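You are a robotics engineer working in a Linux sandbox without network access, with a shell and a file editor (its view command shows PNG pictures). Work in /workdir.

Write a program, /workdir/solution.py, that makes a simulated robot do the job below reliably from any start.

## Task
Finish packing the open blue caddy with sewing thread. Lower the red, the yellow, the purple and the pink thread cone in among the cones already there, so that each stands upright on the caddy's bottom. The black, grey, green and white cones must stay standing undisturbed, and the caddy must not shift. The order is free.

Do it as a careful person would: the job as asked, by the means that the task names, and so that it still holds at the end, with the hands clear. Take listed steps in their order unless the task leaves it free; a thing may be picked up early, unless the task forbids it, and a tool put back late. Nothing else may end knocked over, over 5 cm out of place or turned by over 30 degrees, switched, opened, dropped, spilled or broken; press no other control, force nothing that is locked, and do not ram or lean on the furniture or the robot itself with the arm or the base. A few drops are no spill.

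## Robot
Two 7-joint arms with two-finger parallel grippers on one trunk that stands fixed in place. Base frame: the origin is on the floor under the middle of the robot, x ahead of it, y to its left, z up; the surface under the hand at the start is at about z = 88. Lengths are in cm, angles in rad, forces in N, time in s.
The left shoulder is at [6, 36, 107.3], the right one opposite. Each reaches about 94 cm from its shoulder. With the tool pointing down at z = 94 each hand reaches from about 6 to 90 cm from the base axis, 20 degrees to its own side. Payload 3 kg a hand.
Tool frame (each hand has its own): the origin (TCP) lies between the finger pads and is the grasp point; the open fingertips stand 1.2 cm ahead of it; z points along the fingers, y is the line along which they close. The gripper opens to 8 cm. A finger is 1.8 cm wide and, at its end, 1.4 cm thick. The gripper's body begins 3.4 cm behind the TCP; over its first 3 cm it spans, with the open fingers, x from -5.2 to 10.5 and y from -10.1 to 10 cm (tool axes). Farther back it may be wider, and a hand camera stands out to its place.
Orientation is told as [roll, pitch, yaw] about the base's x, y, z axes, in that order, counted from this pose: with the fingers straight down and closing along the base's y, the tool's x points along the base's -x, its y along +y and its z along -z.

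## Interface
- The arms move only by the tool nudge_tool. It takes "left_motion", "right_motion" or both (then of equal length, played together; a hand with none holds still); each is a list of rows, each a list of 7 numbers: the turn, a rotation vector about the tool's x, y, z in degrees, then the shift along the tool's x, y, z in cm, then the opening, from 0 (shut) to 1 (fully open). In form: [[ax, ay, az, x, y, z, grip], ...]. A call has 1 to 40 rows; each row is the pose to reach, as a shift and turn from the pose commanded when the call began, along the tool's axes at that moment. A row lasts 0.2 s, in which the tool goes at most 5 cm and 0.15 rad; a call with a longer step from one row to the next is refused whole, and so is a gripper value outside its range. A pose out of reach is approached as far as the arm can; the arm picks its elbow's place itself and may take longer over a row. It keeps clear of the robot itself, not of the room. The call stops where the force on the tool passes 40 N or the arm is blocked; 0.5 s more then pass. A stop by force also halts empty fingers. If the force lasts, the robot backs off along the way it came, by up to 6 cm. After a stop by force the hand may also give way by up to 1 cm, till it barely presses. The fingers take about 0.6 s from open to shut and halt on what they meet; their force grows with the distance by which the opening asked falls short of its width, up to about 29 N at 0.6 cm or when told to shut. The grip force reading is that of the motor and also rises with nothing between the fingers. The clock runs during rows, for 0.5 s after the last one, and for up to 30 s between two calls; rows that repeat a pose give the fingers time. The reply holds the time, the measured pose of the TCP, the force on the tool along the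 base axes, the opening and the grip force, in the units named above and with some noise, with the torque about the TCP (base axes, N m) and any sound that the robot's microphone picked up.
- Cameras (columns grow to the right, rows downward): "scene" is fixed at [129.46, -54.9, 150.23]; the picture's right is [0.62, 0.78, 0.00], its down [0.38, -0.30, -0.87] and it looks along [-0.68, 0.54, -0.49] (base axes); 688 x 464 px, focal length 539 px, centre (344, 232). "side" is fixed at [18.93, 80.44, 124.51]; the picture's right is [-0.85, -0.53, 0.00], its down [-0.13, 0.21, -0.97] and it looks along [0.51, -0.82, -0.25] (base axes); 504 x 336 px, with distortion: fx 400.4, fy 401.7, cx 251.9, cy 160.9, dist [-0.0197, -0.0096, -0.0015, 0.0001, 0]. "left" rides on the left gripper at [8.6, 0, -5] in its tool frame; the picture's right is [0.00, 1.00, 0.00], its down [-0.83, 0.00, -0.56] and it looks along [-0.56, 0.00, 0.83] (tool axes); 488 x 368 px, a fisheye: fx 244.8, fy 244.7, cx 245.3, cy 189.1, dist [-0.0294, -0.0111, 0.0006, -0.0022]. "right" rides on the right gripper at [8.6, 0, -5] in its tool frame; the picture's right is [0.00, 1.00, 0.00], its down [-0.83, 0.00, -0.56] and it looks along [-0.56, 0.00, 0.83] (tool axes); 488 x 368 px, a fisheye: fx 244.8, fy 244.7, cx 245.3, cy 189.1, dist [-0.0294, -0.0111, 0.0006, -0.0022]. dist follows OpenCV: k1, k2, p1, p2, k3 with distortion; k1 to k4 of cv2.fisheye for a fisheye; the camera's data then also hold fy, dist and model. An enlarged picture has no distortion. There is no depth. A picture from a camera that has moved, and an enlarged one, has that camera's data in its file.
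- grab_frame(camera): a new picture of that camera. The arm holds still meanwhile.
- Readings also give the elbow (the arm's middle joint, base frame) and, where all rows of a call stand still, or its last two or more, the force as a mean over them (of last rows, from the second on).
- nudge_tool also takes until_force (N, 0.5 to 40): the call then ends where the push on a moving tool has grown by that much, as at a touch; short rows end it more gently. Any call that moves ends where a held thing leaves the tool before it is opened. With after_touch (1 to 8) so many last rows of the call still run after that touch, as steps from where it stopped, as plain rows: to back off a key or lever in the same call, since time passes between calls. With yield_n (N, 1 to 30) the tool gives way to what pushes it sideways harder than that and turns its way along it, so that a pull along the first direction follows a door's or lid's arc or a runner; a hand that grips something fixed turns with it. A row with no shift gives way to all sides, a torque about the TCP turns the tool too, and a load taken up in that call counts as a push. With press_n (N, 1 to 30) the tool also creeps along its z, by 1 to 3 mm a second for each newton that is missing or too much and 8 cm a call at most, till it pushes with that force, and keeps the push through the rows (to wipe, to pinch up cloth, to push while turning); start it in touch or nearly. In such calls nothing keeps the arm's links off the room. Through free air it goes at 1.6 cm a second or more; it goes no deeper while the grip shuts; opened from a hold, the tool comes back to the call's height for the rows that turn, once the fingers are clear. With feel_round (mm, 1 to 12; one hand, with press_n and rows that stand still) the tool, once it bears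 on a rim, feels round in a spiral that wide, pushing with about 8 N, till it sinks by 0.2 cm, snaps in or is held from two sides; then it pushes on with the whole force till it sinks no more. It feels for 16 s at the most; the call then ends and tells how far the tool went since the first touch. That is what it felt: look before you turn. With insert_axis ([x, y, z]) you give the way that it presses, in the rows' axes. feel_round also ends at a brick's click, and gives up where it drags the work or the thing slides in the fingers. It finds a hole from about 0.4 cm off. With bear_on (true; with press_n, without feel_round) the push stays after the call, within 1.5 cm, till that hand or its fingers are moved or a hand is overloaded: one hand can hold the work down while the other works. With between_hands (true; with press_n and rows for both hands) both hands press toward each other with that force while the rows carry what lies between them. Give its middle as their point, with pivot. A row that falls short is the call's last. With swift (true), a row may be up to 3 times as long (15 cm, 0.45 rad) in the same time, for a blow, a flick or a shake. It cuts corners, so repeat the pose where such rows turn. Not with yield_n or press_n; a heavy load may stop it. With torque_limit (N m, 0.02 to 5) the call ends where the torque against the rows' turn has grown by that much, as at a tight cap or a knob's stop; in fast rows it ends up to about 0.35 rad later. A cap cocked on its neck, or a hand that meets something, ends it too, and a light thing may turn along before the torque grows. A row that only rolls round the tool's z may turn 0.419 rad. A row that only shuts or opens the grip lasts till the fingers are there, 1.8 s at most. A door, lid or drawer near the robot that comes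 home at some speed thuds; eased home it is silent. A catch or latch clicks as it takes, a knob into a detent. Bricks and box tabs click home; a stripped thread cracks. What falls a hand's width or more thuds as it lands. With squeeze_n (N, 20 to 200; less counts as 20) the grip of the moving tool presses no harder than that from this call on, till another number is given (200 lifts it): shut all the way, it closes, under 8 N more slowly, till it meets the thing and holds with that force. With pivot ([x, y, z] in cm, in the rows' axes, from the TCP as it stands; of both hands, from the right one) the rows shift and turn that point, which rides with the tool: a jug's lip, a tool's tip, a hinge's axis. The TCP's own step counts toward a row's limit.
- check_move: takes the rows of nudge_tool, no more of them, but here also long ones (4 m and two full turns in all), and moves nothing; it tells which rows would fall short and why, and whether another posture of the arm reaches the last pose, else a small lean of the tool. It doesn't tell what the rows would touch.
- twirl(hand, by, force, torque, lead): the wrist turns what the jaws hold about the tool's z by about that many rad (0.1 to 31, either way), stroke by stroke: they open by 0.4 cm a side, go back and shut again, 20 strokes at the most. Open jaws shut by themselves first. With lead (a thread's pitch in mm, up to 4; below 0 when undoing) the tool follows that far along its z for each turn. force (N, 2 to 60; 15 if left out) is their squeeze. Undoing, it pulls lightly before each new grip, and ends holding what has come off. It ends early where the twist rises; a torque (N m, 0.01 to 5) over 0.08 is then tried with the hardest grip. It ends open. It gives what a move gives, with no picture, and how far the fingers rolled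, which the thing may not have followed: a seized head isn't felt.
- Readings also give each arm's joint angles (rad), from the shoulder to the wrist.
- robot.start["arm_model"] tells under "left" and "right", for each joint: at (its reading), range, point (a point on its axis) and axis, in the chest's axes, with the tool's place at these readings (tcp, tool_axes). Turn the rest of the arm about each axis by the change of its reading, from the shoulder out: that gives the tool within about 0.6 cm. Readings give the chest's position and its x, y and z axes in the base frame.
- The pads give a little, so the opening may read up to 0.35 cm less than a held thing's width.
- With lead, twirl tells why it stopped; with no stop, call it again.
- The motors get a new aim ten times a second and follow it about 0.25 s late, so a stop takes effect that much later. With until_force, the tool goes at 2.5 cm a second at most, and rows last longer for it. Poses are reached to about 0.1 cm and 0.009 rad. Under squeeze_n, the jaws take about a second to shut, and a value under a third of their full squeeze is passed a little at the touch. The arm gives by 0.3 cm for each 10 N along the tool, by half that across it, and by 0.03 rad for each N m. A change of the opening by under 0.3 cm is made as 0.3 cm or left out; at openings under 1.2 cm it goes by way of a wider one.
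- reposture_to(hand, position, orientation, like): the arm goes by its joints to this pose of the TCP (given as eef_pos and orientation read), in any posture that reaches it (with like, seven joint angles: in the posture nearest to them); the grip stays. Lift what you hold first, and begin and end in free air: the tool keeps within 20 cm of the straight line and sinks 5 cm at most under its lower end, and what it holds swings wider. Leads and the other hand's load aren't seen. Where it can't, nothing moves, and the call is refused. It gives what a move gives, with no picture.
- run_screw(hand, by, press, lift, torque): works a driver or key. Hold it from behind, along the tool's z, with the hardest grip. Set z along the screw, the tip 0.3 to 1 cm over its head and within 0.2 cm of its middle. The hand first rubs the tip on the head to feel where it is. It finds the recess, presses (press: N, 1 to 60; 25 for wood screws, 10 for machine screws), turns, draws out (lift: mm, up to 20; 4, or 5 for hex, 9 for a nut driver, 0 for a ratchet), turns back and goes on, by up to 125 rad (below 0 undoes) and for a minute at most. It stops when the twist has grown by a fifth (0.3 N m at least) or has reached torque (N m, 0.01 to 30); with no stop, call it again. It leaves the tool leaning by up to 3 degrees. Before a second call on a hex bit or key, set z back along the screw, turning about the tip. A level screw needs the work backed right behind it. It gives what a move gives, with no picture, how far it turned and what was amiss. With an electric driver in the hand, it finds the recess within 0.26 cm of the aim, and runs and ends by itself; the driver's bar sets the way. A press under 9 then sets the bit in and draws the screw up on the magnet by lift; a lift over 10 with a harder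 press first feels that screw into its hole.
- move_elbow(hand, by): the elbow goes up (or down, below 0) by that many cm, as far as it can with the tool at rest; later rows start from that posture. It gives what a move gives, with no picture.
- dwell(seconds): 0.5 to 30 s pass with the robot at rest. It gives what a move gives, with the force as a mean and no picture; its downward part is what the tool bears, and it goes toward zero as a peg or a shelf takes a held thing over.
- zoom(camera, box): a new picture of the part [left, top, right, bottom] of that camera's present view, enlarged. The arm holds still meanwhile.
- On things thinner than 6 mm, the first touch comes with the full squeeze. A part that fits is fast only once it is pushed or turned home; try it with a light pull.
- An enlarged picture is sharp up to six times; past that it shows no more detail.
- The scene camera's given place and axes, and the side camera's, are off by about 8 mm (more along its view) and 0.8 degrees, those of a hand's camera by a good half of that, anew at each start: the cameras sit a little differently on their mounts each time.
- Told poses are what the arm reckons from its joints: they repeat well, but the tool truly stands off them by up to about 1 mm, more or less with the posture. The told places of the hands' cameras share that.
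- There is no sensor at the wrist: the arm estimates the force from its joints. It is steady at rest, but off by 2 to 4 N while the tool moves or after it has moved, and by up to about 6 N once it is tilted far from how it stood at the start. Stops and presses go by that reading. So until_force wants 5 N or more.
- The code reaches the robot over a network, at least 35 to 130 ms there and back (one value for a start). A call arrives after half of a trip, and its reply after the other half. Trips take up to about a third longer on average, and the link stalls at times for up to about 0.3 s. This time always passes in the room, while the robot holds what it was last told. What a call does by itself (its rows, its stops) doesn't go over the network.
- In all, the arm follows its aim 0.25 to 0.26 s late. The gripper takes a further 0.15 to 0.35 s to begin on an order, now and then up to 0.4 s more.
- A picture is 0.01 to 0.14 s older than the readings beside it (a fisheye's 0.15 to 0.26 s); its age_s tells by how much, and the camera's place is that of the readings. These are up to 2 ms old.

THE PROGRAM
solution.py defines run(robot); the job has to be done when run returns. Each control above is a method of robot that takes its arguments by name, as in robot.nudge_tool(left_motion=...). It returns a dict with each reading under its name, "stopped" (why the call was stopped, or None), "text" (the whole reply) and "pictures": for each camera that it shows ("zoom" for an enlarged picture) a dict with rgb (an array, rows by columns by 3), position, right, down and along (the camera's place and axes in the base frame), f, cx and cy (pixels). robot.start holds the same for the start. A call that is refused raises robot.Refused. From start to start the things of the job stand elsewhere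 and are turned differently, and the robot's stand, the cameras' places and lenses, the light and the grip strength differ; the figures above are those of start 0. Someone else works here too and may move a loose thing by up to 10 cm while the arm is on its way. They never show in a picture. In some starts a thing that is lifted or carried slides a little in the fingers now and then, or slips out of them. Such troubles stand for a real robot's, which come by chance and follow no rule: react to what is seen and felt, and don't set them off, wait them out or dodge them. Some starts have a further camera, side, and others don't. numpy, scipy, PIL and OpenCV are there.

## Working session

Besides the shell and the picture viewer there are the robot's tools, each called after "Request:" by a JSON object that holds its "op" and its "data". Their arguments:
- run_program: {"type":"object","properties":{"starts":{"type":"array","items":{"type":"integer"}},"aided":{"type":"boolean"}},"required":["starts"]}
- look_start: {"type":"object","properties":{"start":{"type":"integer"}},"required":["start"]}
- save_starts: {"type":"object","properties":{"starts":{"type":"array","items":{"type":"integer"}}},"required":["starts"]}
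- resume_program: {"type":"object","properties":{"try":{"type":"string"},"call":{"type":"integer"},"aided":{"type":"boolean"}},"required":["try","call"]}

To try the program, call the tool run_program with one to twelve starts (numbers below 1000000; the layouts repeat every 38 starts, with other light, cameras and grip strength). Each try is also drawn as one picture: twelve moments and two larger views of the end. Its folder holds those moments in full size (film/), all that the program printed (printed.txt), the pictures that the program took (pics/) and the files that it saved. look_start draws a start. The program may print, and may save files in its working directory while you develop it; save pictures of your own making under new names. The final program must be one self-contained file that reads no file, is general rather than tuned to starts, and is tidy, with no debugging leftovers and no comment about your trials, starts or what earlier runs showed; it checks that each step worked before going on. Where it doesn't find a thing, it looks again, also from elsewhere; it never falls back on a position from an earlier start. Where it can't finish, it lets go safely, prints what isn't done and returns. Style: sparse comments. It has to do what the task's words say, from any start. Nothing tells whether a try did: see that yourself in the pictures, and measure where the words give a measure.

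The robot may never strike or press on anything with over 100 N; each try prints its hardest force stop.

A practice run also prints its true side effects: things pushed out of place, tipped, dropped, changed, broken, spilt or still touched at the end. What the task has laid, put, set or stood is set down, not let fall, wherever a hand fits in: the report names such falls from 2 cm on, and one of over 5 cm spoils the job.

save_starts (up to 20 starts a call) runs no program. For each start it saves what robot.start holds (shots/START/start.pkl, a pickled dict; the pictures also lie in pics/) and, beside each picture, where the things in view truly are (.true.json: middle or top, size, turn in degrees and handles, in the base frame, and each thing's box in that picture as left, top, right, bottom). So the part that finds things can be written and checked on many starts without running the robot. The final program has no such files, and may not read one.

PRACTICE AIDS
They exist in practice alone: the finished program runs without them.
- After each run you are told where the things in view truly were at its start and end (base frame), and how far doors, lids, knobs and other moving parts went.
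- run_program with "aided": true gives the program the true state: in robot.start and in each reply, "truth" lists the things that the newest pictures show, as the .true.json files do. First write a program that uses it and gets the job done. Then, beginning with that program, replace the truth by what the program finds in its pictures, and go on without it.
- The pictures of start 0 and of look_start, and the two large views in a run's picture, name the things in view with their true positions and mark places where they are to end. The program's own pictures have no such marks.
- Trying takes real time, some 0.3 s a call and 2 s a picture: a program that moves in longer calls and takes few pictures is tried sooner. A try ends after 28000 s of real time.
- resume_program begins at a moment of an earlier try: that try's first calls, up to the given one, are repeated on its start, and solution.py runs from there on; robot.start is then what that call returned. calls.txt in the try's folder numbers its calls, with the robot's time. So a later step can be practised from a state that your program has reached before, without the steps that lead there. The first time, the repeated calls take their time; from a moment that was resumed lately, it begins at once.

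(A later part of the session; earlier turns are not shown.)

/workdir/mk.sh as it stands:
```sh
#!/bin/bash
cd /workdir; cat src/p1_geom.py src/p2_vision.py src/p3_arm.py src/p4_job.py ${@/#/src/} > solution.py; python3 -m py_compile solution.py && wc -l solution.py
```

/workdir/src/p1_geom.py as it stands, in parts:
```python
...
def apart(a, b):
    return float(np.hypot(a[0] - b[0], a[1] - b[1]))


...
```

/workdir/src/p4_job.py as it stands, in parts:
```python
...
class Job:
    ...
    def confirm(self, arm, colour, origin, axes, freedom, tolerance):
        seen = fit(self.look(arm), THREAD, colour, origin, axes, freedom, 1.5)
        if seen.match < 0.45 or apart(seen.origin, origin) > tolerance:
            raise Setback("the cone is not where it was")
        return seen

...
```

```bash
cd /workdir && cat src/p1_geom.py src/p3_arm.py
```

```text
"""Stand the four loose thread cones in the blue caddy. Lengths in cm, angles in degrees."""
from collections import Counter, namedtuple
from functools import lru_cache, partial
from itertools import chain, product

import cv2
import numpy as np
from scipy import ndimage
from scipy.optimize import least_squares, linear_sum_assignment, minimize
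from scipy.spatial.transform import Rotation

LOOSE = ("red", "yellow", "purple", "pink")
FIXED = ("black", "grey", "green", "white")
MOST_TRIES = 12
UP, UPRIGHT, FINGERS_DOWN = np.array([0.0, 0.0, 1.0]), np.eye(3), np.diag([-1.0, 1.0, -1.0])

TABLE, COUNTER_FRONT = 88.0, 40.0
CONE_HEIGHT, CONE_RADIUS, CORE_RADIUS = 11.5, 3.2, 1.15
TAPER = 0.2
LYING_TILT, LYING_HEIGHT, RIGHTING_LEAN = 93.4, 3.0, -40
LEAST_LEANING, MOST_LEANING = 35, 80
CADDY_HALF = np.array([11.0, 15.0])
CADDY_WALL, CADDY_RIM, CADDY_FLOOR = 0.3, TABLE + 10.0, TABLE + 0.4
CARRY, LOOKOUT_HEIGHT = TABLE + 23.5, TABLE + 36

SIDE = {"left": 1, "right": -1}
SHOULDER = {hand: np.array([6.0, 36.0 * side, 107.3]) for hand, side in SIDE.items()}
ARM_LENGTH, WRIST_BACK, WRIST_OFFSET = 71.3, 20.7, 8.8
FULL_OPENING, NARROW_OPENING, RELEASE_OPENING = 8.0, 6.6, 5.7
GRASP_DEPTHS = (2.4, 1.8)
HAND_CAMERA = np.array([8.6, 0.0, -5.0])
MIN_CLEARANCE = 0.2

# A positive lean points the fingers along the yaw direction, which lowers the hand's camera; roll is about that line.
Plan = namedtuple("Plan", "score hand colour goal lean depth pick place", defaults=(None,) * 4)
Stance = namedtuple("Stance", "score yaw opening")
Pose = namedtuple("Pose", "point yaw lean roll", defaults=(0,))
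Rescue = namedtuple("Rescue", "hand colour goal lean opening pick place")


# ---------------------------------------------------------------- geometry

def unit(v):
    return v / (np.linalg.norm(v, axis=-1, keepdims=True) + 1e-12)


def heading(angle):
    return np.array([np.cos(np.radians(angle)), np.sin(np.radians(angle)), 0.0])


def bearing(v):
    return float(np.degrees(np.arctan2(v[1], v[0])))


def at_height(point, z):
    return np.array([point[0], point[1], z])


def apart(a, b):
    return float(np.hypot(a[0] - b[0], a[1] - b[1]))


def turned(angle):
    return np.column_stack([heading(angle), heading(angle + 90), UP])


def tipped(tip, tilt=LYING_TILT):
    """The axes of a cone that has tipped over toward a bearing."""
    return Rotation.from_euler("yz", [tilt, tip], degrees=True).as_matrix()


def tilt_of(axes):
    return float(np.degrees(np.arccos(np.clip(axes[2, 2], -1, 1))))


def tool_axes(yaw, lean, roll=0):
    return Rotation.from_euler("ZXY", [yaw, roll, -lean], degrees=True).as_matrix() @ FINGERS_DOWN


def wrist_centre(hand, point, axes, forearm_slope=0):
    flange = point - WRIST_BACK * axes[:, 2]
    back = unit(SHOULDER[hand] - flange) + forearm_slope * UP
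    return flange + WRIST_OFFSET * unit(back - (back @ axes[:, 2]) * axes[:, 2])


def overreach(hand, point, axes):
    return np.linalg.norm(wrist_centre(hand, point, axes) - SHOULDER[hand]) - ARM_LENGTH


def within_reach(hand, point, axes):
    """The point, drawn in toward the shoulder as far as the arm's length demands."""
    for _ in range(8):
        excess = overreach(hand, point, axes)
        if excess < 0.01:
            break
        point = point + excess * unit(at_height(SHOULDER[hand] - point, 0))
    return point


@lru_cache
def hand_shape(opening):
    """Spheres (x, y, z, radius) in tool axes that cover the hand."""
    across = np.linspace(-10.1, 10.1, 27)
    spheres = [(x, y, -3.4, 0) for x in (-1.7, -0.6, 0.6, 1.7) for y in across]
    spheres += [(s * x, y, z, 0) for s in (-1, 1) for y in across
                for x, z in ((2.1, -5), (2.5, -7), (3.0, -9), (3.7, -11))]
    spheres += [(x, y, z, 0) for x in (-5.2, -3.6) for y in np.linspace(-2, 2, 6) for z in (-4.1, -6.2, -8.4)]
    spheres += [(x, s * (opening / 2 + y), z, 0) for x in (-0.9, 0, 0.9) for s in (-1, 1)
                for y, z in ((0, 1.2), (0.45, 1.2), (0.95, 1.2), (1.4, 1.2), (1.4, -0.7), (2.0, -1.5), (2.6, -2.4))]
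    spheres += [(9.3, 0, -6, 2.1), (6.5, 0, -8, 0.8), (4.5, 0, -9, 0.8), (0, 0, -15, 4.6), (0, 0, -21, 5.2)]
    return np.array(spheres, float)


# Spheres (back from the wrist, toward the robot's middle, radius) that cover the forearm and its side housing.
FOREARM = np.array([(back, 0, 6.2) for back in range(0, 31, 6)]
                   + [(0, 4, 5.7), (0, 8, 5.6), (5, 7.5, 5.2), (10, 6.5, 5), (15, 5.5, 5), (20, 4, 5)])
FOOT_RING = np.array([CONE_RADIUS * heading(a) for a in range(0, 360, 10)])


def hand_extent(axes, direction, opening=FULL_OPENING):
    """How far the hand stands out from its grasp point in a direction."""
    shape = hand_shape(opening)[:-2]
    return float((shape @ np.r_[direction @ axes, 1]).max())


def arm_spheres(hand, point, axes, opening):
    """Centres and radii for hand and forearm. The latter is there twice, as the arm picks its elbow's height itself."""
    shape, slack = hand_shape(opening), max(0, -overreach(hand, point, axes))
    centres = [point + shape[:, :3] @ axes.T]
    for slope in (0, 0.3 * np.sqrt(slack)):
        wrist = wrist_centre(hand, point, axes, slope)
        inward = SIDE[hand] * np.cross(wrist - point, axes[:, 2]) / WRIST_OFFSET
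        centres.append(wrist + FOREARM[:, :2] @ [unit(unit(SHOULDER[hand] - wrist) + slope * UP), inward])
    return np.vstack(centres), np.r_[shape[:, 3], FOREARM[:, 2], FOREARM[:, 2]]


def cone_distance(points, feet):
    x, y, z = points.T[:, None] - feet.T[:, :, None]
    r = np.sqrt(x * x + y * y)
    side = r - np.minimum(CONE_RADIUS, 3.4 - 0.116 * z)
    thread = np.maximum(np.maximum(side, 0.52 * (r - 2.24) + 0.855 * (z - 10.0)), z - 10.55)
    return np.maximum(np.minimum(thread, np.maximum(r - 1.3, z - CONE_HEIGHT)), -z)


class Caddy:
    """Made from a sighting; its own x runs along the short side."""

    def __init__(self, seen):
        self.centre, self.axes = at_height(seen.origin, CADDY_FLOOR), seen.axes

    def local(self, points):
        return (points - self.centre) @ self.axes[:, :2]

    def world(self, local):
        return self.centre + local @ self.axes[:, :2].T

    def outside(self, points):
        """Level distance from the outer faces, negative within."""
        d = np.abs(self.local(points)) - CADDY_HALF
        return np.linalg.norm(np.maximum(d, 0), axis=-1) + np.minimum(d.max(axis=-1), 0)

    def holds(self, foot):
        return self.outside(foot) < 0

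    def distance(self, points):
        aside = np.abs(self.outside(points) + CADDY_WALL / 2) - CADDY_WALL / 2
        return np.maximum(aside, points[:, 2] - CADDY_RIM)


class Bench:
    """What is known of the things on the counter; cones are kept by the middle of their foot."""

    def __init__(self, caddy, fixed, cones):
        self.caddy, self.fixed, self.cones = caddy, fixed, cones

    def after(self, colour, foot):
        return Bench(self.caddy, self.fixed, {**self.cones, colour: foot})

    def places(self):
        return {**self.fixed, **self.cones}

    def feet(self, without=None):
        return [foot for colour, foot in self.places().items() if colour != without]

    def packed(self, colour):
        return colour in self.cones and self.caddy.holds(self.cones[colour])

    def clearance(self, points, radii, without):
        """Least distance of the spheres from the caddy and the other cones; more than 1.5 cm is as good as 1.5."""
        low = points[:, 2] - radii < CADDY_FLOOR + CONE_HEIGHT + 1.5
        points, feet = points[low], np.array(self.feet(without))
        distances = np.minimum(cone_distance(points, feet).min(axis=0), self.caddy.distance(points))
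        return float((distances - radii[low]).min(initial=1.5))

    def back_edge(self):
        """Unmapped things may stand farther back than the things of the job."""
        wall = self.caddy.centre[0] + np.abs(self.caddy.axes[0, :2]) @ CADDY_HALF
        return max([wall] + [foot[0] + CONE_RADIUS for foot in self.feet()]) + 2.0


# ---------------------------------------------------------------- planning

def nearer_hand(point):
    return min(SIDE, key=lambda hand: apart(point, SHOULDER[hand]))


def lay_out(bench, todo, hands, reach_scale):
    """A place in the caddy for each of these hands: wide gaps all round, but not too far to reach."""
    caddy = bench.caddy
    taken = caddy.local(np.array([foot for colour, foot in bench.places().items() if colour not in todo]))
    shoulders = caddy.local(np.array([SHOULDER[hand] for hand in hands]))
    room = CADDY_HALF - CADDY_WALL - CONE_RADIUS
    pairs = np.triu_indices(len(hands), 1)

    def cost(values):
        spots = values.reshape(-1, 2)
        to_taken = np.linalg.norm(spots[:, None] - taken, axis=2).ravel()
        mutual = np.linalg.norm(spots[pairs[0]] - spots[pairs[1]], axis=1)
        gaps = np.r_[(room - np.abs(spots)).ravel(), np.r_[to_taken, mutual] - 2 * CONE_RADIUS]
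        stretch = np.linalg.norm(spots - shoulders, axis=1)
        return np.logaddexp.reduce(np.r_[-gaps / 0.3, (stretch - reach_scale) / 1.5])

    guesses = np.random.default_rng(0).uniform(-1, 1, (24, len(hands), 2)) * room * 0.8
    best = min((minimize(cost, guess.ravel()) for guess in guesses), key=lambda result: result.fun)
    return [caddy.world(spot) for spot in best.x.reshape(-1, 2)]


def column_clearance(bench, hand, colour, foot, axes, depth, opening):
    """Least clearance of arm and cone between the carrying height and the cone standing at foot."""
    grasp = foot + (CONE_HEIGHT - depth) * UP
    if overreach(hand, grasp, axes) > 0:
        return -np.inf
    least = np.inf
    for z in np.linspace(grasp[2], CARRY, 7 if overreach(hand, at_height(grasp, CARRY), axes) > 0 else 1):
        point = within_reach(hand, at_height(grasp, z), axes)
        points, radii = arm_spheres(hand, point, axes, opening)
        points, radii = np.vstack([points, point - grasp + foot + FOOT_RING]), np.r_[radii, np.zeros(len(FOOT_RING))]
        least = min(least, bench.clearance(points, radii, colour))
        if least < MIN_CLEARANCE:
            break
    return least


def best_stance(bench, hand, colour, foot, lean, depth, openings):
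    """The best way to turn and open the hand about a cone that stands at foot, or None."""
    outward = bearing(foot - SHOULDER[hand])
    if abs(lean) <= 5:
        turns = range(-90, 181, 15)
    else:
        turns = range(-40, 61, 10) if lean > 0 else range(120, 196, 10)
    stances = []
    for turn in turns:
        yaw, twist = outward - SIDE[hand] * turn, abs(turn - 180 * (lean < 0))
        axes = tool_axes(yaw, lean)
        for opening in openings:
            clearance = column_clearance(bench, hand, colour, foot, axes, depth, opening)
            if clearance >= MIN_CLEARANCE:
                overhang = max(0, foot[0] + hand_extent(axes, heading(0)) - bench.back_edge())
                cost = 2 * np.exp(-clearance / 0.5) + 0.002 * twist + 0.5 * (twist > 40 and abs(lean) > 5)
                stances.append(Stance(-cost - 0.15 * (overhang + openings[0] - opening), yaw, opening))
            if not -1 < clearance < 1.2:
                break
    return max(stances, default=None)


def plan_move(bench, hand, colour, goal, banned):
    """The best single grasp that takes a cone to the goal. The lean stays, so the cone stays upright."""
    best = Plan(-5.0, hand, colour, goal)
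    for lean in sorted(range(-50, 56, 5), key=abs):
        for depth in GRASP_DEPTHS:
            own = 0.5 * depth - 0.012 * abs(lean) - 0.15 * (lean < 0)
            if own < best.score or (hand, lean) in banned[colour]:
                continue
            place = best_stance(bench, hand, colour, goal, lean, depth, (NARROW_OPENING, RELEASE_OPENING))
            pick = place and best_stance(bench, hand, colour, bench.cones[colour], lean, depth,
                                         (FULL_OPENING, NARROW_OPENING))
            if pick and own + pick.score + place.score > best.score:
                best = Plan(own + pick.score + place.score, hand, colour, goal, lean, depth, pick, place)
    return best


def total_score(plans):
    return sum(plan.score - max(0, -plan.score) for plan in plans)


def plan_filling(bench, todo, places, banned):
    """The best moves that fill the (hand, place) pairs in their order."""
    if not places:
        return []
    (hand, goal), *later = places
    return max(([plan_move(bench, hand, colour, goal, banned)]
                + plan_filling(bench.after(colour, goal), [other for other in todo if other != colour], later, banned)
                for colour in todo if nearer_hand(bench.cones[colour]) == hand), key=total_score)


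def shifted(bench, plans, banned, rng):
    """The same moves with some of their goals a little elsewhere."""
    for plan in plans:
        goal = plan.goal + at_height(rng.normal(0, 0.45, 2), 0) * (rng.random() < 0.5)
        yield plan_move(bench, plan.hand, plan.colour, goal, banned)
        bench = bench.after(plan.colour, goal)


def plan_relay(bench, plan, spots, banned):
    """For a plan that no single grasp can carry out: a move to a bare spot from which one can, or None."""
    ways = [[plan_move(bench, plan.hand, plan.colour, spot, banned),
             plan_move(bench.after(plan.colour, spot), nearer_hand(spot), plan.colour, plan.goal, banned)]
            for spot in spots]
    return max((way for way in ways if way[0].pick and way[1].pick), key=total_score, default=[None])[0]


def plan_job(bench, todo, spots, banned, earlier):
    """Moves that fill the caddy from the far end. Where room is tight, more ways are tried and then refined."""
    def roomy(plans):
        return min(plan.score for plan in plans) > -0.2

    hands = [nearer_hand(bench.cones[colour]) for colour in todo]
    ways = []
    for reach_scale in (95, 93):
        places = sorted(zip(hands, lay_out(bench, todo, hands, reach_scale)),
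                        key=lambda pair: -apart(pair[1], SHOULDER[pair[0]]))
        ways.append(plan_filling(bench, todo, places, banned))
        if roomy(ways[-1]):
            return ways[-1]
    places = [(plan.hand, plan.goal) for plan in earlier if plan.colour in todo and bench.caddy.holds(plan.goal)]
    if sorted(hand for hand, _ in places) == sorted(hands):
        ways.append(plan_filling(bench, todo, places, banned))
    best, rng = max(ways, key=total_score), np.random.default_rng(0)
    for plan in best:
        relay = None if plan.pick else plan_relay(bench, plan, spots, banned)
        if relay:
            return [relay]
    for _ in range(20 * len(todo)):
        if not roomy(best):
            best = max(best, list(shifted(bench, best, banned, rng)), key=total_score)
    return best


def low_pose(bench, hand, colour, opening, point, yaw, *slant):
    """The Pose, raised a little so the fingers miss what lies flat on the counter, or None if the arm does not fit."""
    outward = bearing(point - SHOULDER[hand])
    yaw = outward - SIDE[hand] * ((SIDE[hand] * (outward - yaw) + 170) % 360 - 170)
    axes = tool_axes(yaw, *slant)
    lift = max(0, TABLE + max(3.1, 0.3 + hand_extent(axes, -UP, opening)) - point[2])
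    point = point + lift * UP
    room = bench.clearance(*arm_spheres(hand, point, axes, opening), colour)
    return Pose(point, yaw, *slant) if lift < 1 and room > 0.8 and overreach(hand, point, axes) < 0 else None


def plan_rescues(bench, colour, seen, spots):
    """Ways to take a fallen cone to a bare spot: upright if possible, else lying with its tip toward the arm."""
    hand, neck, tilt = nearer_hand(seen.origin), CONE_HEIGHT - GRASP_DEPTHS[0], tilt_of(seen.axes)
    spots = [spot for spot in spots if nearer_hand(spot) == hand and 45 < apart(spot, SHOULDER[hand]) < 80
             and bench.caddy.outside(spot) > 7 and all(apart(spot, foot) > 10 for foot in bench.feet(without=colour))]
    fitted = partial(low_pose, bench, hand, colour)

    def straddles(pose, opening):
        points, radii = arm_spheres(hand, pose.point, tool_axes(*pose[1:]), opening)
        return (cone_distance((points - seen.origin) @ seen.axes, np.zeros((1, 3))) - radii).min() > MIN_CLEARANCE

    def places(hold, opening, twist, lean):
        laying_lean = lean + (tilt - LYING_TILT) * heading(twist)[0]
        for turn, spot in product(SIDE[hand] * np.array([40, 70, 0, -35]), spots):
            outward = bearing(spot - SHOULDER[hand])
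            tip = outward + 180 + turn
            origin, axis = spot - CONE_HEIGHT / 2 * heading(tip) + LYING_HEIGHT * UP, tipped(tip)[:, 2]
            if hold == neck and twist < 90 and lean + tilt < 55:
                yield spot, fitted(opening, spot + hold * UP, outward - turn, lean + tilt)
            elif apart(origin, seen.origin) > 3 and fitted(opening, origin + neck * axis, tip, RIGHTING_LEAN):
                yield spot, fitted(opening, origin + hold * axis, tip + twist, laying_lean)

    slants = sorted(product((0, 10, -10, 18, -18, 24, -24), (0, 15, -15)), key=lambda slant: np.abs(slant) @ [1, 1.3])
    # The neck of a leaning cone is close to what it leans on, so its foot end is tried first.
    ends = sorted([(neck, NARROW_OPENING), (3.0, FULL_OPENING)], reverse=tilt > MOST_LEANING)
    sides = [(0, RIGHTING_LEAN), (180, 0), (0, -10), (0, -25), (180, 20), (180, -20), (180, -40), (0, 15), (0, 32)]
    for (roll, skew), (hold, opening), (flip, lean) in product(slants, ends, sides):
        pick = fitted(opening, seen.origin + hold * seen.axes[:, 2], bearing(seen.axes[:, 2]) + flip + skew, lean, roll)
        if pick and straddles(pick, opening):
            yield from [Rescue(hand, colour, spot, lean, opening, pick, place)
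                        for spot, place in places(hold, opening, flip + skew, lean) if place][:2]


# ---------------------------------------------------------------- the arms

def raised(pose):
    return pose._replace(point=at_height(pose.point, CARRY + 1))


class Arm:
    def __init__(self, robot, hand):
        self.robot, self.hand = robot, hand
        self.reply = robot.start
        self.grip = min(1.0, self.opening / FULL_OPENING)
        self.angles = np.zeros(3)
        self.aim_at_reading()

    @property
    def point(self):
        return np.array(self.reply[self.hand + "_eef_pos"], float)

    @property
    def axes(self):
        return Rotation.from_euler("xyz", self.reply[self.hand + "_orientation"]).as_matrix() @ FINGERS_DOWN

    @property
    def opening(self):
        return self.reply[self.hand + "_opening"]

    @property
    def aim(self):
        return Pose(self.aim_point, *self.angles)

    def motion(self, poses):
        rows, last = [], np.zeros(3)
        for point, axes in poses:
            turn = Rotation.from_matrix(self.aim_axes.T @ axes).as_rotvec(degrees=True)
            last = min(turn, turn - 360 * unit(turn), key=lambda way: np.linalg.norm(way - last))
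            rows.append([*last.tolist(), *((point - self.aim_point) @ self.aim_axes).tolist(), self.grip])
        return {self.hand + "_motion": rows}

    def between(self, begin, end, fractions):
        """(point, axes) poses on the straight way from one Pose to another."""
        poses = []
        for fraction in fractions:
            point, *angles = (first + fraction * (last - first) for first, last in zip(begin, end))
            poses.append((within_reach(self.hand, point, tool_axes(*angles)), tool_axes(*angles)))
        return poses

    def reaches(self, pick, place):
        """Whether the joints allow the way from here down to one Pose, and from there over to another."""
        stops = [self.aim, raised(pick), pick, raised(pick), raised(place), place]
        poses = [pose for leg in zip(stops, stops[1:]) for pose in self.between(*leg, (1 / 3, 2 / 3, 1))]
        try:
            return "fall short" not in self.robot.check_move(**self.motion(poses))["text"]
        except self.robot.Refused:
            return False

    def aim_at_reading(self):
        self.aim_point, self.aim_axes = self.point, self.axes
        yaw, roll, pitch = Rotation.from_matrix(self.axes @ FINGERS_DOWN).as_euler("ZXY", degrees=True)
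        self.angles = self.angles + ([yaw, -pitch, roll] - self.angles + 180) % 360 - 180

    def play(self, poses, **options):
        """Run through (point, axes) poses; returns why the last one was not reached, or None."""
        self.reply = self.robot.nudge_tool(**self.motion(poses), **options)
        point, axes = poses[-1]
        shift, turn = self.point - point, Rotation.from_matrix(self.axes @ axes.T).as_rotvec()
        if self.reply["stopped"] or np.linalg.norm(shift) > 0.7 or np.linalg.norm(turn) > 0.08:
            self.aim_at_reading()
            return self.reply["stopped"] or "the arm fell short"
        # Rows count from the commanded pose, which the readings only scatter about.
        self.aim_point, self.aim_axes = point + shift / 4, Rotation.from_rotvec(turn / 4).as_matrix() @ axes
        return None

    def reposture(self, pose):
        """Go to a Pose by the joints, into a posture like the one that the arm began in."""
        self.reply = self.robot.reposture_to(hand=self.hand, position=pose.point.tolist(),
                                             orientation=np.radians([0, -pose.lean, pose.yaw]).tolist(),
                                             like=list(self.robot.start[self.hand + "_joint angles"]))
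        self.angles = np.array(pose[1:], float)
        self.aim_at_reading()

    def raise_elbow(self):
        """The elbow creeps sideways from move to move, which shows in the third joint."""
        for _ in range(3):
            if abs(self.reply[self.hand + "_joint angles"][2]) > 0.3:
                self.reply = self.robot.move_elbow(hand=self.hand, by=10)

    def move(self, point, *angles, step=3.5, **options):
        """Go straight to a Pose, easing in and out, at no more than step cm a row. Angles left out stay as they are."""
        begin, end = self.aim, Pose(point, *angles, *self.angles[len(angles):])
        turn = np.linalg.norm(end[1:] - self.angles)
        count = int(np.ceil(max(np.linalg.norm(end.point - begin.point) / step, turn / 7.0))) + 2
        if count > 36 or turn > 160:
            middle = [(first + last) / 2 for first, last in zip(begin, end)]
            return self.move(*middle, step=step, **options) or self.move(*end, step=step, **options)
        pace = np.minimum(np.minimum(np.arange(count), np.arange(count)[::-1]) + 1, 3)
        self.angles = np.array(end[1:], float)
        return self.play(self.between(begin, end, [*np.cumsum(pace) / pace.sum(), 1]), **options)

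    def set_opening(self, opening):
        self.grip = float(opening / FULL_OPENING)
        return self.play([(self.aim_point, self.aim_axes)])

    def release(self, opening):
        """Open little by little, or the cone follows one of the fingers."""
        for step in np.arange(self.opening + 0.4, opening - 0.3, 0.4)[:2]:
            self.set_opening(step)
        self.set_opening(opening)

    def rise(self, z=CARRY, step=2.5):
        return self.move(at_height(self.aim_point, z), step=step) if self.aim_point[2] < z - 0.3 else None
```

```bash
cd /workdir && python - <<'E'
import re
p='src/p4_job.py'
s=open(p).read()
s=s.replace("if seen.match < 0.45 or apart(seen.origin, origin) > tolerance:","if seen.match < 0.38 or apart(seen.origin, origin) > tolerance:")
open(p,'w').write(s)
E
cat mk.sh; cat src/dev.py; ./mk.sh; ls runs | tail -20
```

```text
#!/bin/bash
cd /workdir; cat src/p1_geom.py src/p2_vision.py src/p3_arm.py src/p4_job.py ${@/#/src/} > solution.py; python3 -m py_compile solution.py && wc -l solution.py


# ---- development wrapper
import builtins, pickle, time as _t
def print(*a):
    with open('log.txt','a') as f: builtins.print(*a,file=f)
np.set_printoptions(suppress=True,precision=2,linewidth=200)
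_run=run; _N=[0]
def _wrap(cls,name,after):
    f=getattr(cls,name)
    def g(self,*a,**k):
        r=f(self,*a,**k); after(self,r,*a,**k); return r
    setattr(cls,name,g)
def _cone(reply,p):
    T=[t for t in reply.get('truth',[]) if t['name']=='thread cone']
    if not T: return ''
    t=min(T,key=lambda t:apart(t['centre'],p)); return f"rel{np.array(t['centre'])-p} cone{t['centre']} tilt{t['tilt']}"
def _look(self,arm):
    r=self.robot.grab_frame(camera=arm.hand); _N[0]+=1
    import inspect as I
    tag=I.stack()[1].function+'_'+I.stack()[2].function
    pickle.dump(dict(pic=r['pictures'][arm.hand],truth=r.get('truth',[]),hand=arm.hand,tag=tag,point=arm.point,axes=arm.axes,opening=arm.opening,mount=self.mounts[arm.hand]),open(f"{_N[0]:03d}_{tag.replace('<','').replace('>','')}.pkl",'wb'))
    print(f'   look {_N[0]} {tag}')
    v=View(r['pictures'][arm.hand],self.mounts[arm.hand],self.casts.get(arm.hand)); self.casts[arm.hand]=v.cast; return v
Job.look=_look
_wrap(Arm,'play',lambda s,r,poses,**k: print(f"  {s.reply['time']:.1f} {s.hand[0]} tcp{s.point} err{np.linalg.norm(s.point-poses[-1][0]):.2f} y{s.angles[0]:.0f} l{s.angles[1]:.0f} r{s.angles[2]:.0f} op{s.opening} f{s.reply[s.hand+'_contact_force']} {_cone(s.reply,s.point) if s.point[2]<116 else ''} {(r or '')[:90]} J{np.array(s.reply[s.hand+'_joint angles'])}"))
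_wrap(Arm,'reposture',lambda s,r,p: print('REPOSTURE',s.hand,s.point,np.array(s.reply[s.hand+'_joint angles']),s.reply['stopped']))
_wrap(Job,'hang',lambda s,r,*a: print('   HANG',r[0],round(r[1],1)))
_wrap(Job,'note',lambda s,r,c: print('   INSPECT',s.disturbed,[(a,b[:2]) for a,b in c.items()]))
_wrap(Job,'survey',lambda s,r: print('   SURVEY',s.mounts,s.bench.caddy.centre,bearing(s.bench.caddy.axes[:,0]),s.bench.fixed,s.bench.cones))
_pn=plan_job
def plan_job(*a):
    W=_pn(*a); p=W[0]; print('PLAN',p.hand,p.colour,a[0].cones[p.colour],p.goal,f'score{p.score:.2f} lean{p.lean} depth{p.depth}',p.pick and (round(p.pick.yaw),p.pick.opening,round(p.place.yaw),p.place.opening)); return W
_fit=fit
def fit(*a):
    import inspect as I
    r=_fit(*a); c=I.currentframe().f_back.f_code.co_name
    if c in('confirm','hang','contents','find_caddy'): print(f'   fit {c} {a[2]} {r.origin} moved{apart(r.origin,a[3]):.2f} m{r.match:.2f}')
    return r
def run(robot):
    cm=robot.check_move
    def check(**k):
        r=cm(**k); print('   CHECK',r['text'][:400].replace('\n',' ')); return r
    try: robot.check_move=check
    except Exception as e: print(e)
    _run(robot)
_rescue=Job.rescue
def _r(self,p):
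    s=self.fallen[p.colour]; print('RESCUE',p.hand,p.colour,s.origin,round(bearing(s.axes[:,2])),round(tilt_of(s.axes)),'pick',p.pick.point,round(p.pick.yaw),p.pick.lean,p.pick.roll,p.opening,'place',p.place.point,round(p.place.yaw),p.place.lean); return _rescue(self,p)
Job.rescue=_r
def _leant(s,r,*a,**k):
    for l in s.reply['text'].splitlines():
        if 'leant' in l or ('hardest' in l and l!=getattr(Arm,'_h',None)): print('LEANT',s.reply['time'],l)
        if 'hardest' in l: Arm._h=l
    T=[t for t in s.reply.get('truth',[]) if t['name']=='thread cone' and t['centre'][2]>93.95 and t['centre'][2]<94.4]
    F=Arm.__dict__.get('_f')
    if F is None: Arm._f=F=[]
    for t in T:
        c=np.array(t['centre'])
        if s.reply['time']<45 and all(apart(c,f)>2 for f in F): F.append(c)
        for f in F:
            if apart(c,f)<2 and (np.abs(c-f).max()>0.05 or t['tilt']>0): print('TOUCHED',s.reply['time'],f,c,t['tilt']); f[:]=c
_wrap(Arm,'play',_leant)
1132 solution.py
032_start133
032_start134
032_start135
032_start136
032_start137
033_start138
033_start139
033_start140
033_start141
033_start142
033_start143
033_start144
033_start145
033_start146
033_start147
033_start148
033_start149
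034_start149
035_start149
036_start103
```

Request:
{"op": "resume_program", "data": {"try": "033_start149", "call": 155, "aided": false}}

```text
start 149: the program ran to its end; ended at 741 s after 168 calls; force stops 0; side effects: none; picture: runs/037_start149/film.png
truly, at the start (base frame, cm): thread cone middle [59.4, 23.6, 93.7], turned 75.0 degrees; room caddy top [84.4, -2.0, 88.3], turned -90.0 degrees; thread cone middle [90.8, 33.5, 93.7], turned 48.0 degrees; thread cone middle [61.3, -9.4, 93.7], turned 48.0 degrees; thread cone middle [89.9, -43.6, 93.7], turned -43.0 degrees; thread cone middle [90.9, 8.5, 94.1], turned 180.0 degrees; thread cone middle [90.9, -12.5, 94.1], turned -180.0 degrees; thread cone middle [77.9, 8.5, 94.1], turned 180.0 degrees; thread cone middle [77.9, -12.5, 94.1], turned 180.0 degrees; laundry list pad middle [68.0, -48.0, 88.4], turned -86.0 degrees; room caddy middle [84.4, -2.0, 93.0], turned -90.0 degrees
truly, at the end (base frame, cm): thread cone middle [84.4, 3.8, 94.1], turned 98.0 degrees; room caddy top [84.4, -2.0, 88.3], turned -90.0 degrees; thread cone middle [78.6, -2.7, 94.1], turned 21.0 degrees; thread cone middle [89.7, -2.3, 94.1], turned 24.0 degrees; thread cone middle [84.7, -8.1, 94.1], turned -87.0 degrees; thread cone middle [90.9, 8.5, 94.1], turned 180.0 degrees; thread cone middle [90.9, -12.5, 94.1], turned 180.0 degrees; thread cone middle [77.9, 8.5, 94.1], turned 180.0 degrees; thread cone middle [77.9, -12.5, 94.1], turned 180.0 degrees; laundry list pad middle [68.0, -48.0, 88.4], turned -86.0 degrees; film sleeve middle [75.0, 45.0, 88.0], its own corners [[85.0, 58.0, 88.0], [65.0, 58.0, 88.0], [65.0, 32.0, 88.0], [85.0, 32.0, 88.0]], 100% lying open
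truly, parts that move: ticket printer print key slides from 0 (shut) to 3 (open) mm: -0 at the start, -0 to -0 on the way, -0 at the end; bag sealer timer dial turns from -80 (shut) to 80 (open) degrees: -80 at the start, -80 to -80 on the way, -80 at the end; bag sealer arm turns from 0 (shut) to 18 (open) degrees: -0 at the start, -0 to -0 on the way, -0 at the end; tickets drawer slides from 0 (shut) to 390 (open) mm: 0 at the start, 0 to 0 on the way, 0 at the end; ticket printer power switch turns from 0 (shut) to 24 (open) degrees: -0 at the start, -0 to -0 on the way, -0 at the end
pink: no grasp fits; looking for it again
pink: the cone slipped out; looking for it again
All four cones stand in the caddy.
```

View /workdir/runs/037_start149/film.png

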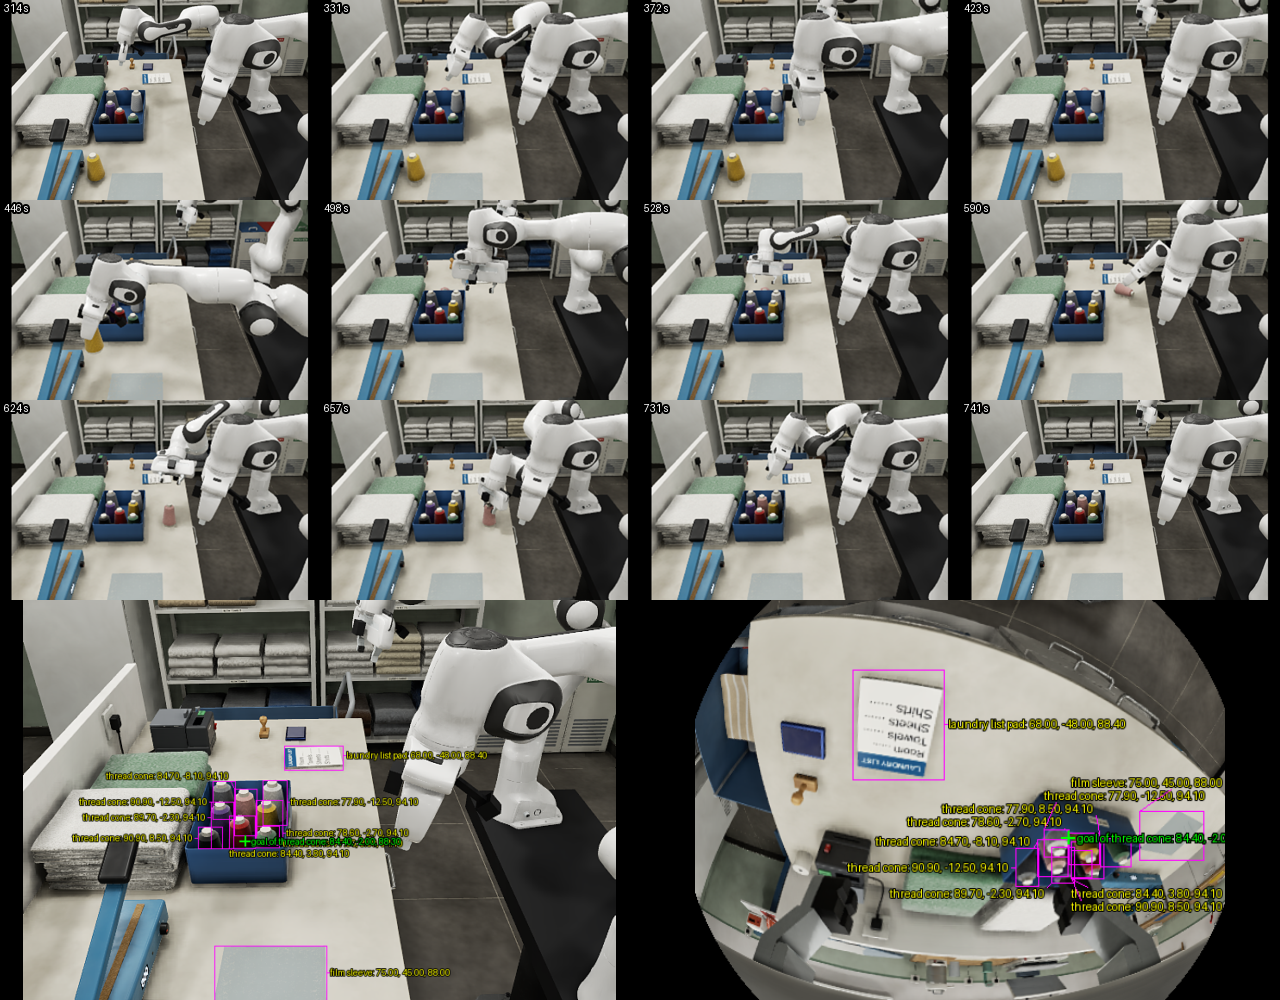

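Request:
{"op": "resume_program", "data": {"try": "033_start149", "call": 190, "aided": false}}

```text
start 149: the program ran to its end; ended at 721 s after 135 calls; force stops 0; side effects: none; picture: runs/038_start149/film.png
truly, at the start (base frame, cm): thread cone middle [59.4, 23.6, 93.7], turned 75.0 degrees; room caddy top [84.4, -2.0, 88.3], turned -90.0 degrees; thread cone middle [90.8, 33.5, 93.7], turned 48.0 degrees; thread cone middle [61.3, -9.4, 93.7], turned 48.0 degrees; thread cone middle [89.9, -43.6, 93.7], turned -43.0 degrees; thread cone middle [90.9, 8.5, 94.1], turned 180.0 degrees; thread cone middle [90.9, -12.5, 94.1], turned -180.0 degrees; thread cone middle [77.9, 8.5, 94.1], turned 180.0 degrees; thread cone middle [77.9, -12.5, 94.1], turned 180.0 degrees; laundry list pad middle [68.0, -48.0, 88.4], turned -86.0 degrees; room caddy middle [84.4, -2.0, 93.0], turned -90.0 degrees
truly, at the end (base frame, cm): thread cone middle [84.4, 3.9, 94.1], turned 98.0 degrees; room caddy top [84.4, -1.9, 88.3], turned -90.0 degrees; thread cone middle [78.7, -2.1, 94.1], turned 22.0 degrees; thread cone middle [89.7, -2.3, 94.1], turned 24.0 degrees; thread cone middle [84.6, -7.8, 94.1], turned -85.0 degrees; thread cone middle [90.9, 8.5, 94.1], turned 180.0 degrees; thread cone middle [90.9, -12.5, 94.1], turned 180.0 degrees; thread cone middle [77.9, 8.5, 94.1], turned 180.0 degrees; thread cone middle [77.9, -12.5, 94.1], turned 180.0 degrees; laundry list pad middle [68.0, -48.0, 88.4], turned -86.0 degrees; film sleeve middle [75.0, 45.0, 88.0], its own corners [[85.0, 58.0, 88.0], [65.0, 58.0, 88.0], [65.0, 32.0, 88.0], [85.0, 32.0, 88.0]], 100% lying open
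truly, parts that move: ticket printer print key slides from 0 (shut) to 3 (open) mm: -0 at the start, -0 to -0 on the way, -0 at the end; bag sealer timer dial turns from -80 (shut) to 80 (open) degrees: -80 at the start, -80 to -80 on the way, -80 at the end; bag sealer arm turns from 0 (shut) to 18 (open) degrees: -0 at the start, -0 to -0 on the way, -0 at the end; tickets drawer slides from 0 (shut) to 390 (open) mm: 0 at the start, 0 to 0 on the way, 0 at the end
All four cones stand in the caddy.
```

```bash
cd /workdir && ./mk.sh && awk 'length>120{print FILENAME": "FNR}' solution.py; grep -nE "truth|pickle|open\(|log\.txt|start ?[0-9]|trial" solution.py; python -m pyflakes solution.py 2>&1 | head; cp solution.py sol_v7.py; rm -rf src_v7; cp -r src src_v7; md5sum solution.py
```

```text
1132 solution.py
python3.13: No module named pyflakes
b5d60f475dff470481638a3e3dcb8c54  solution.py
```

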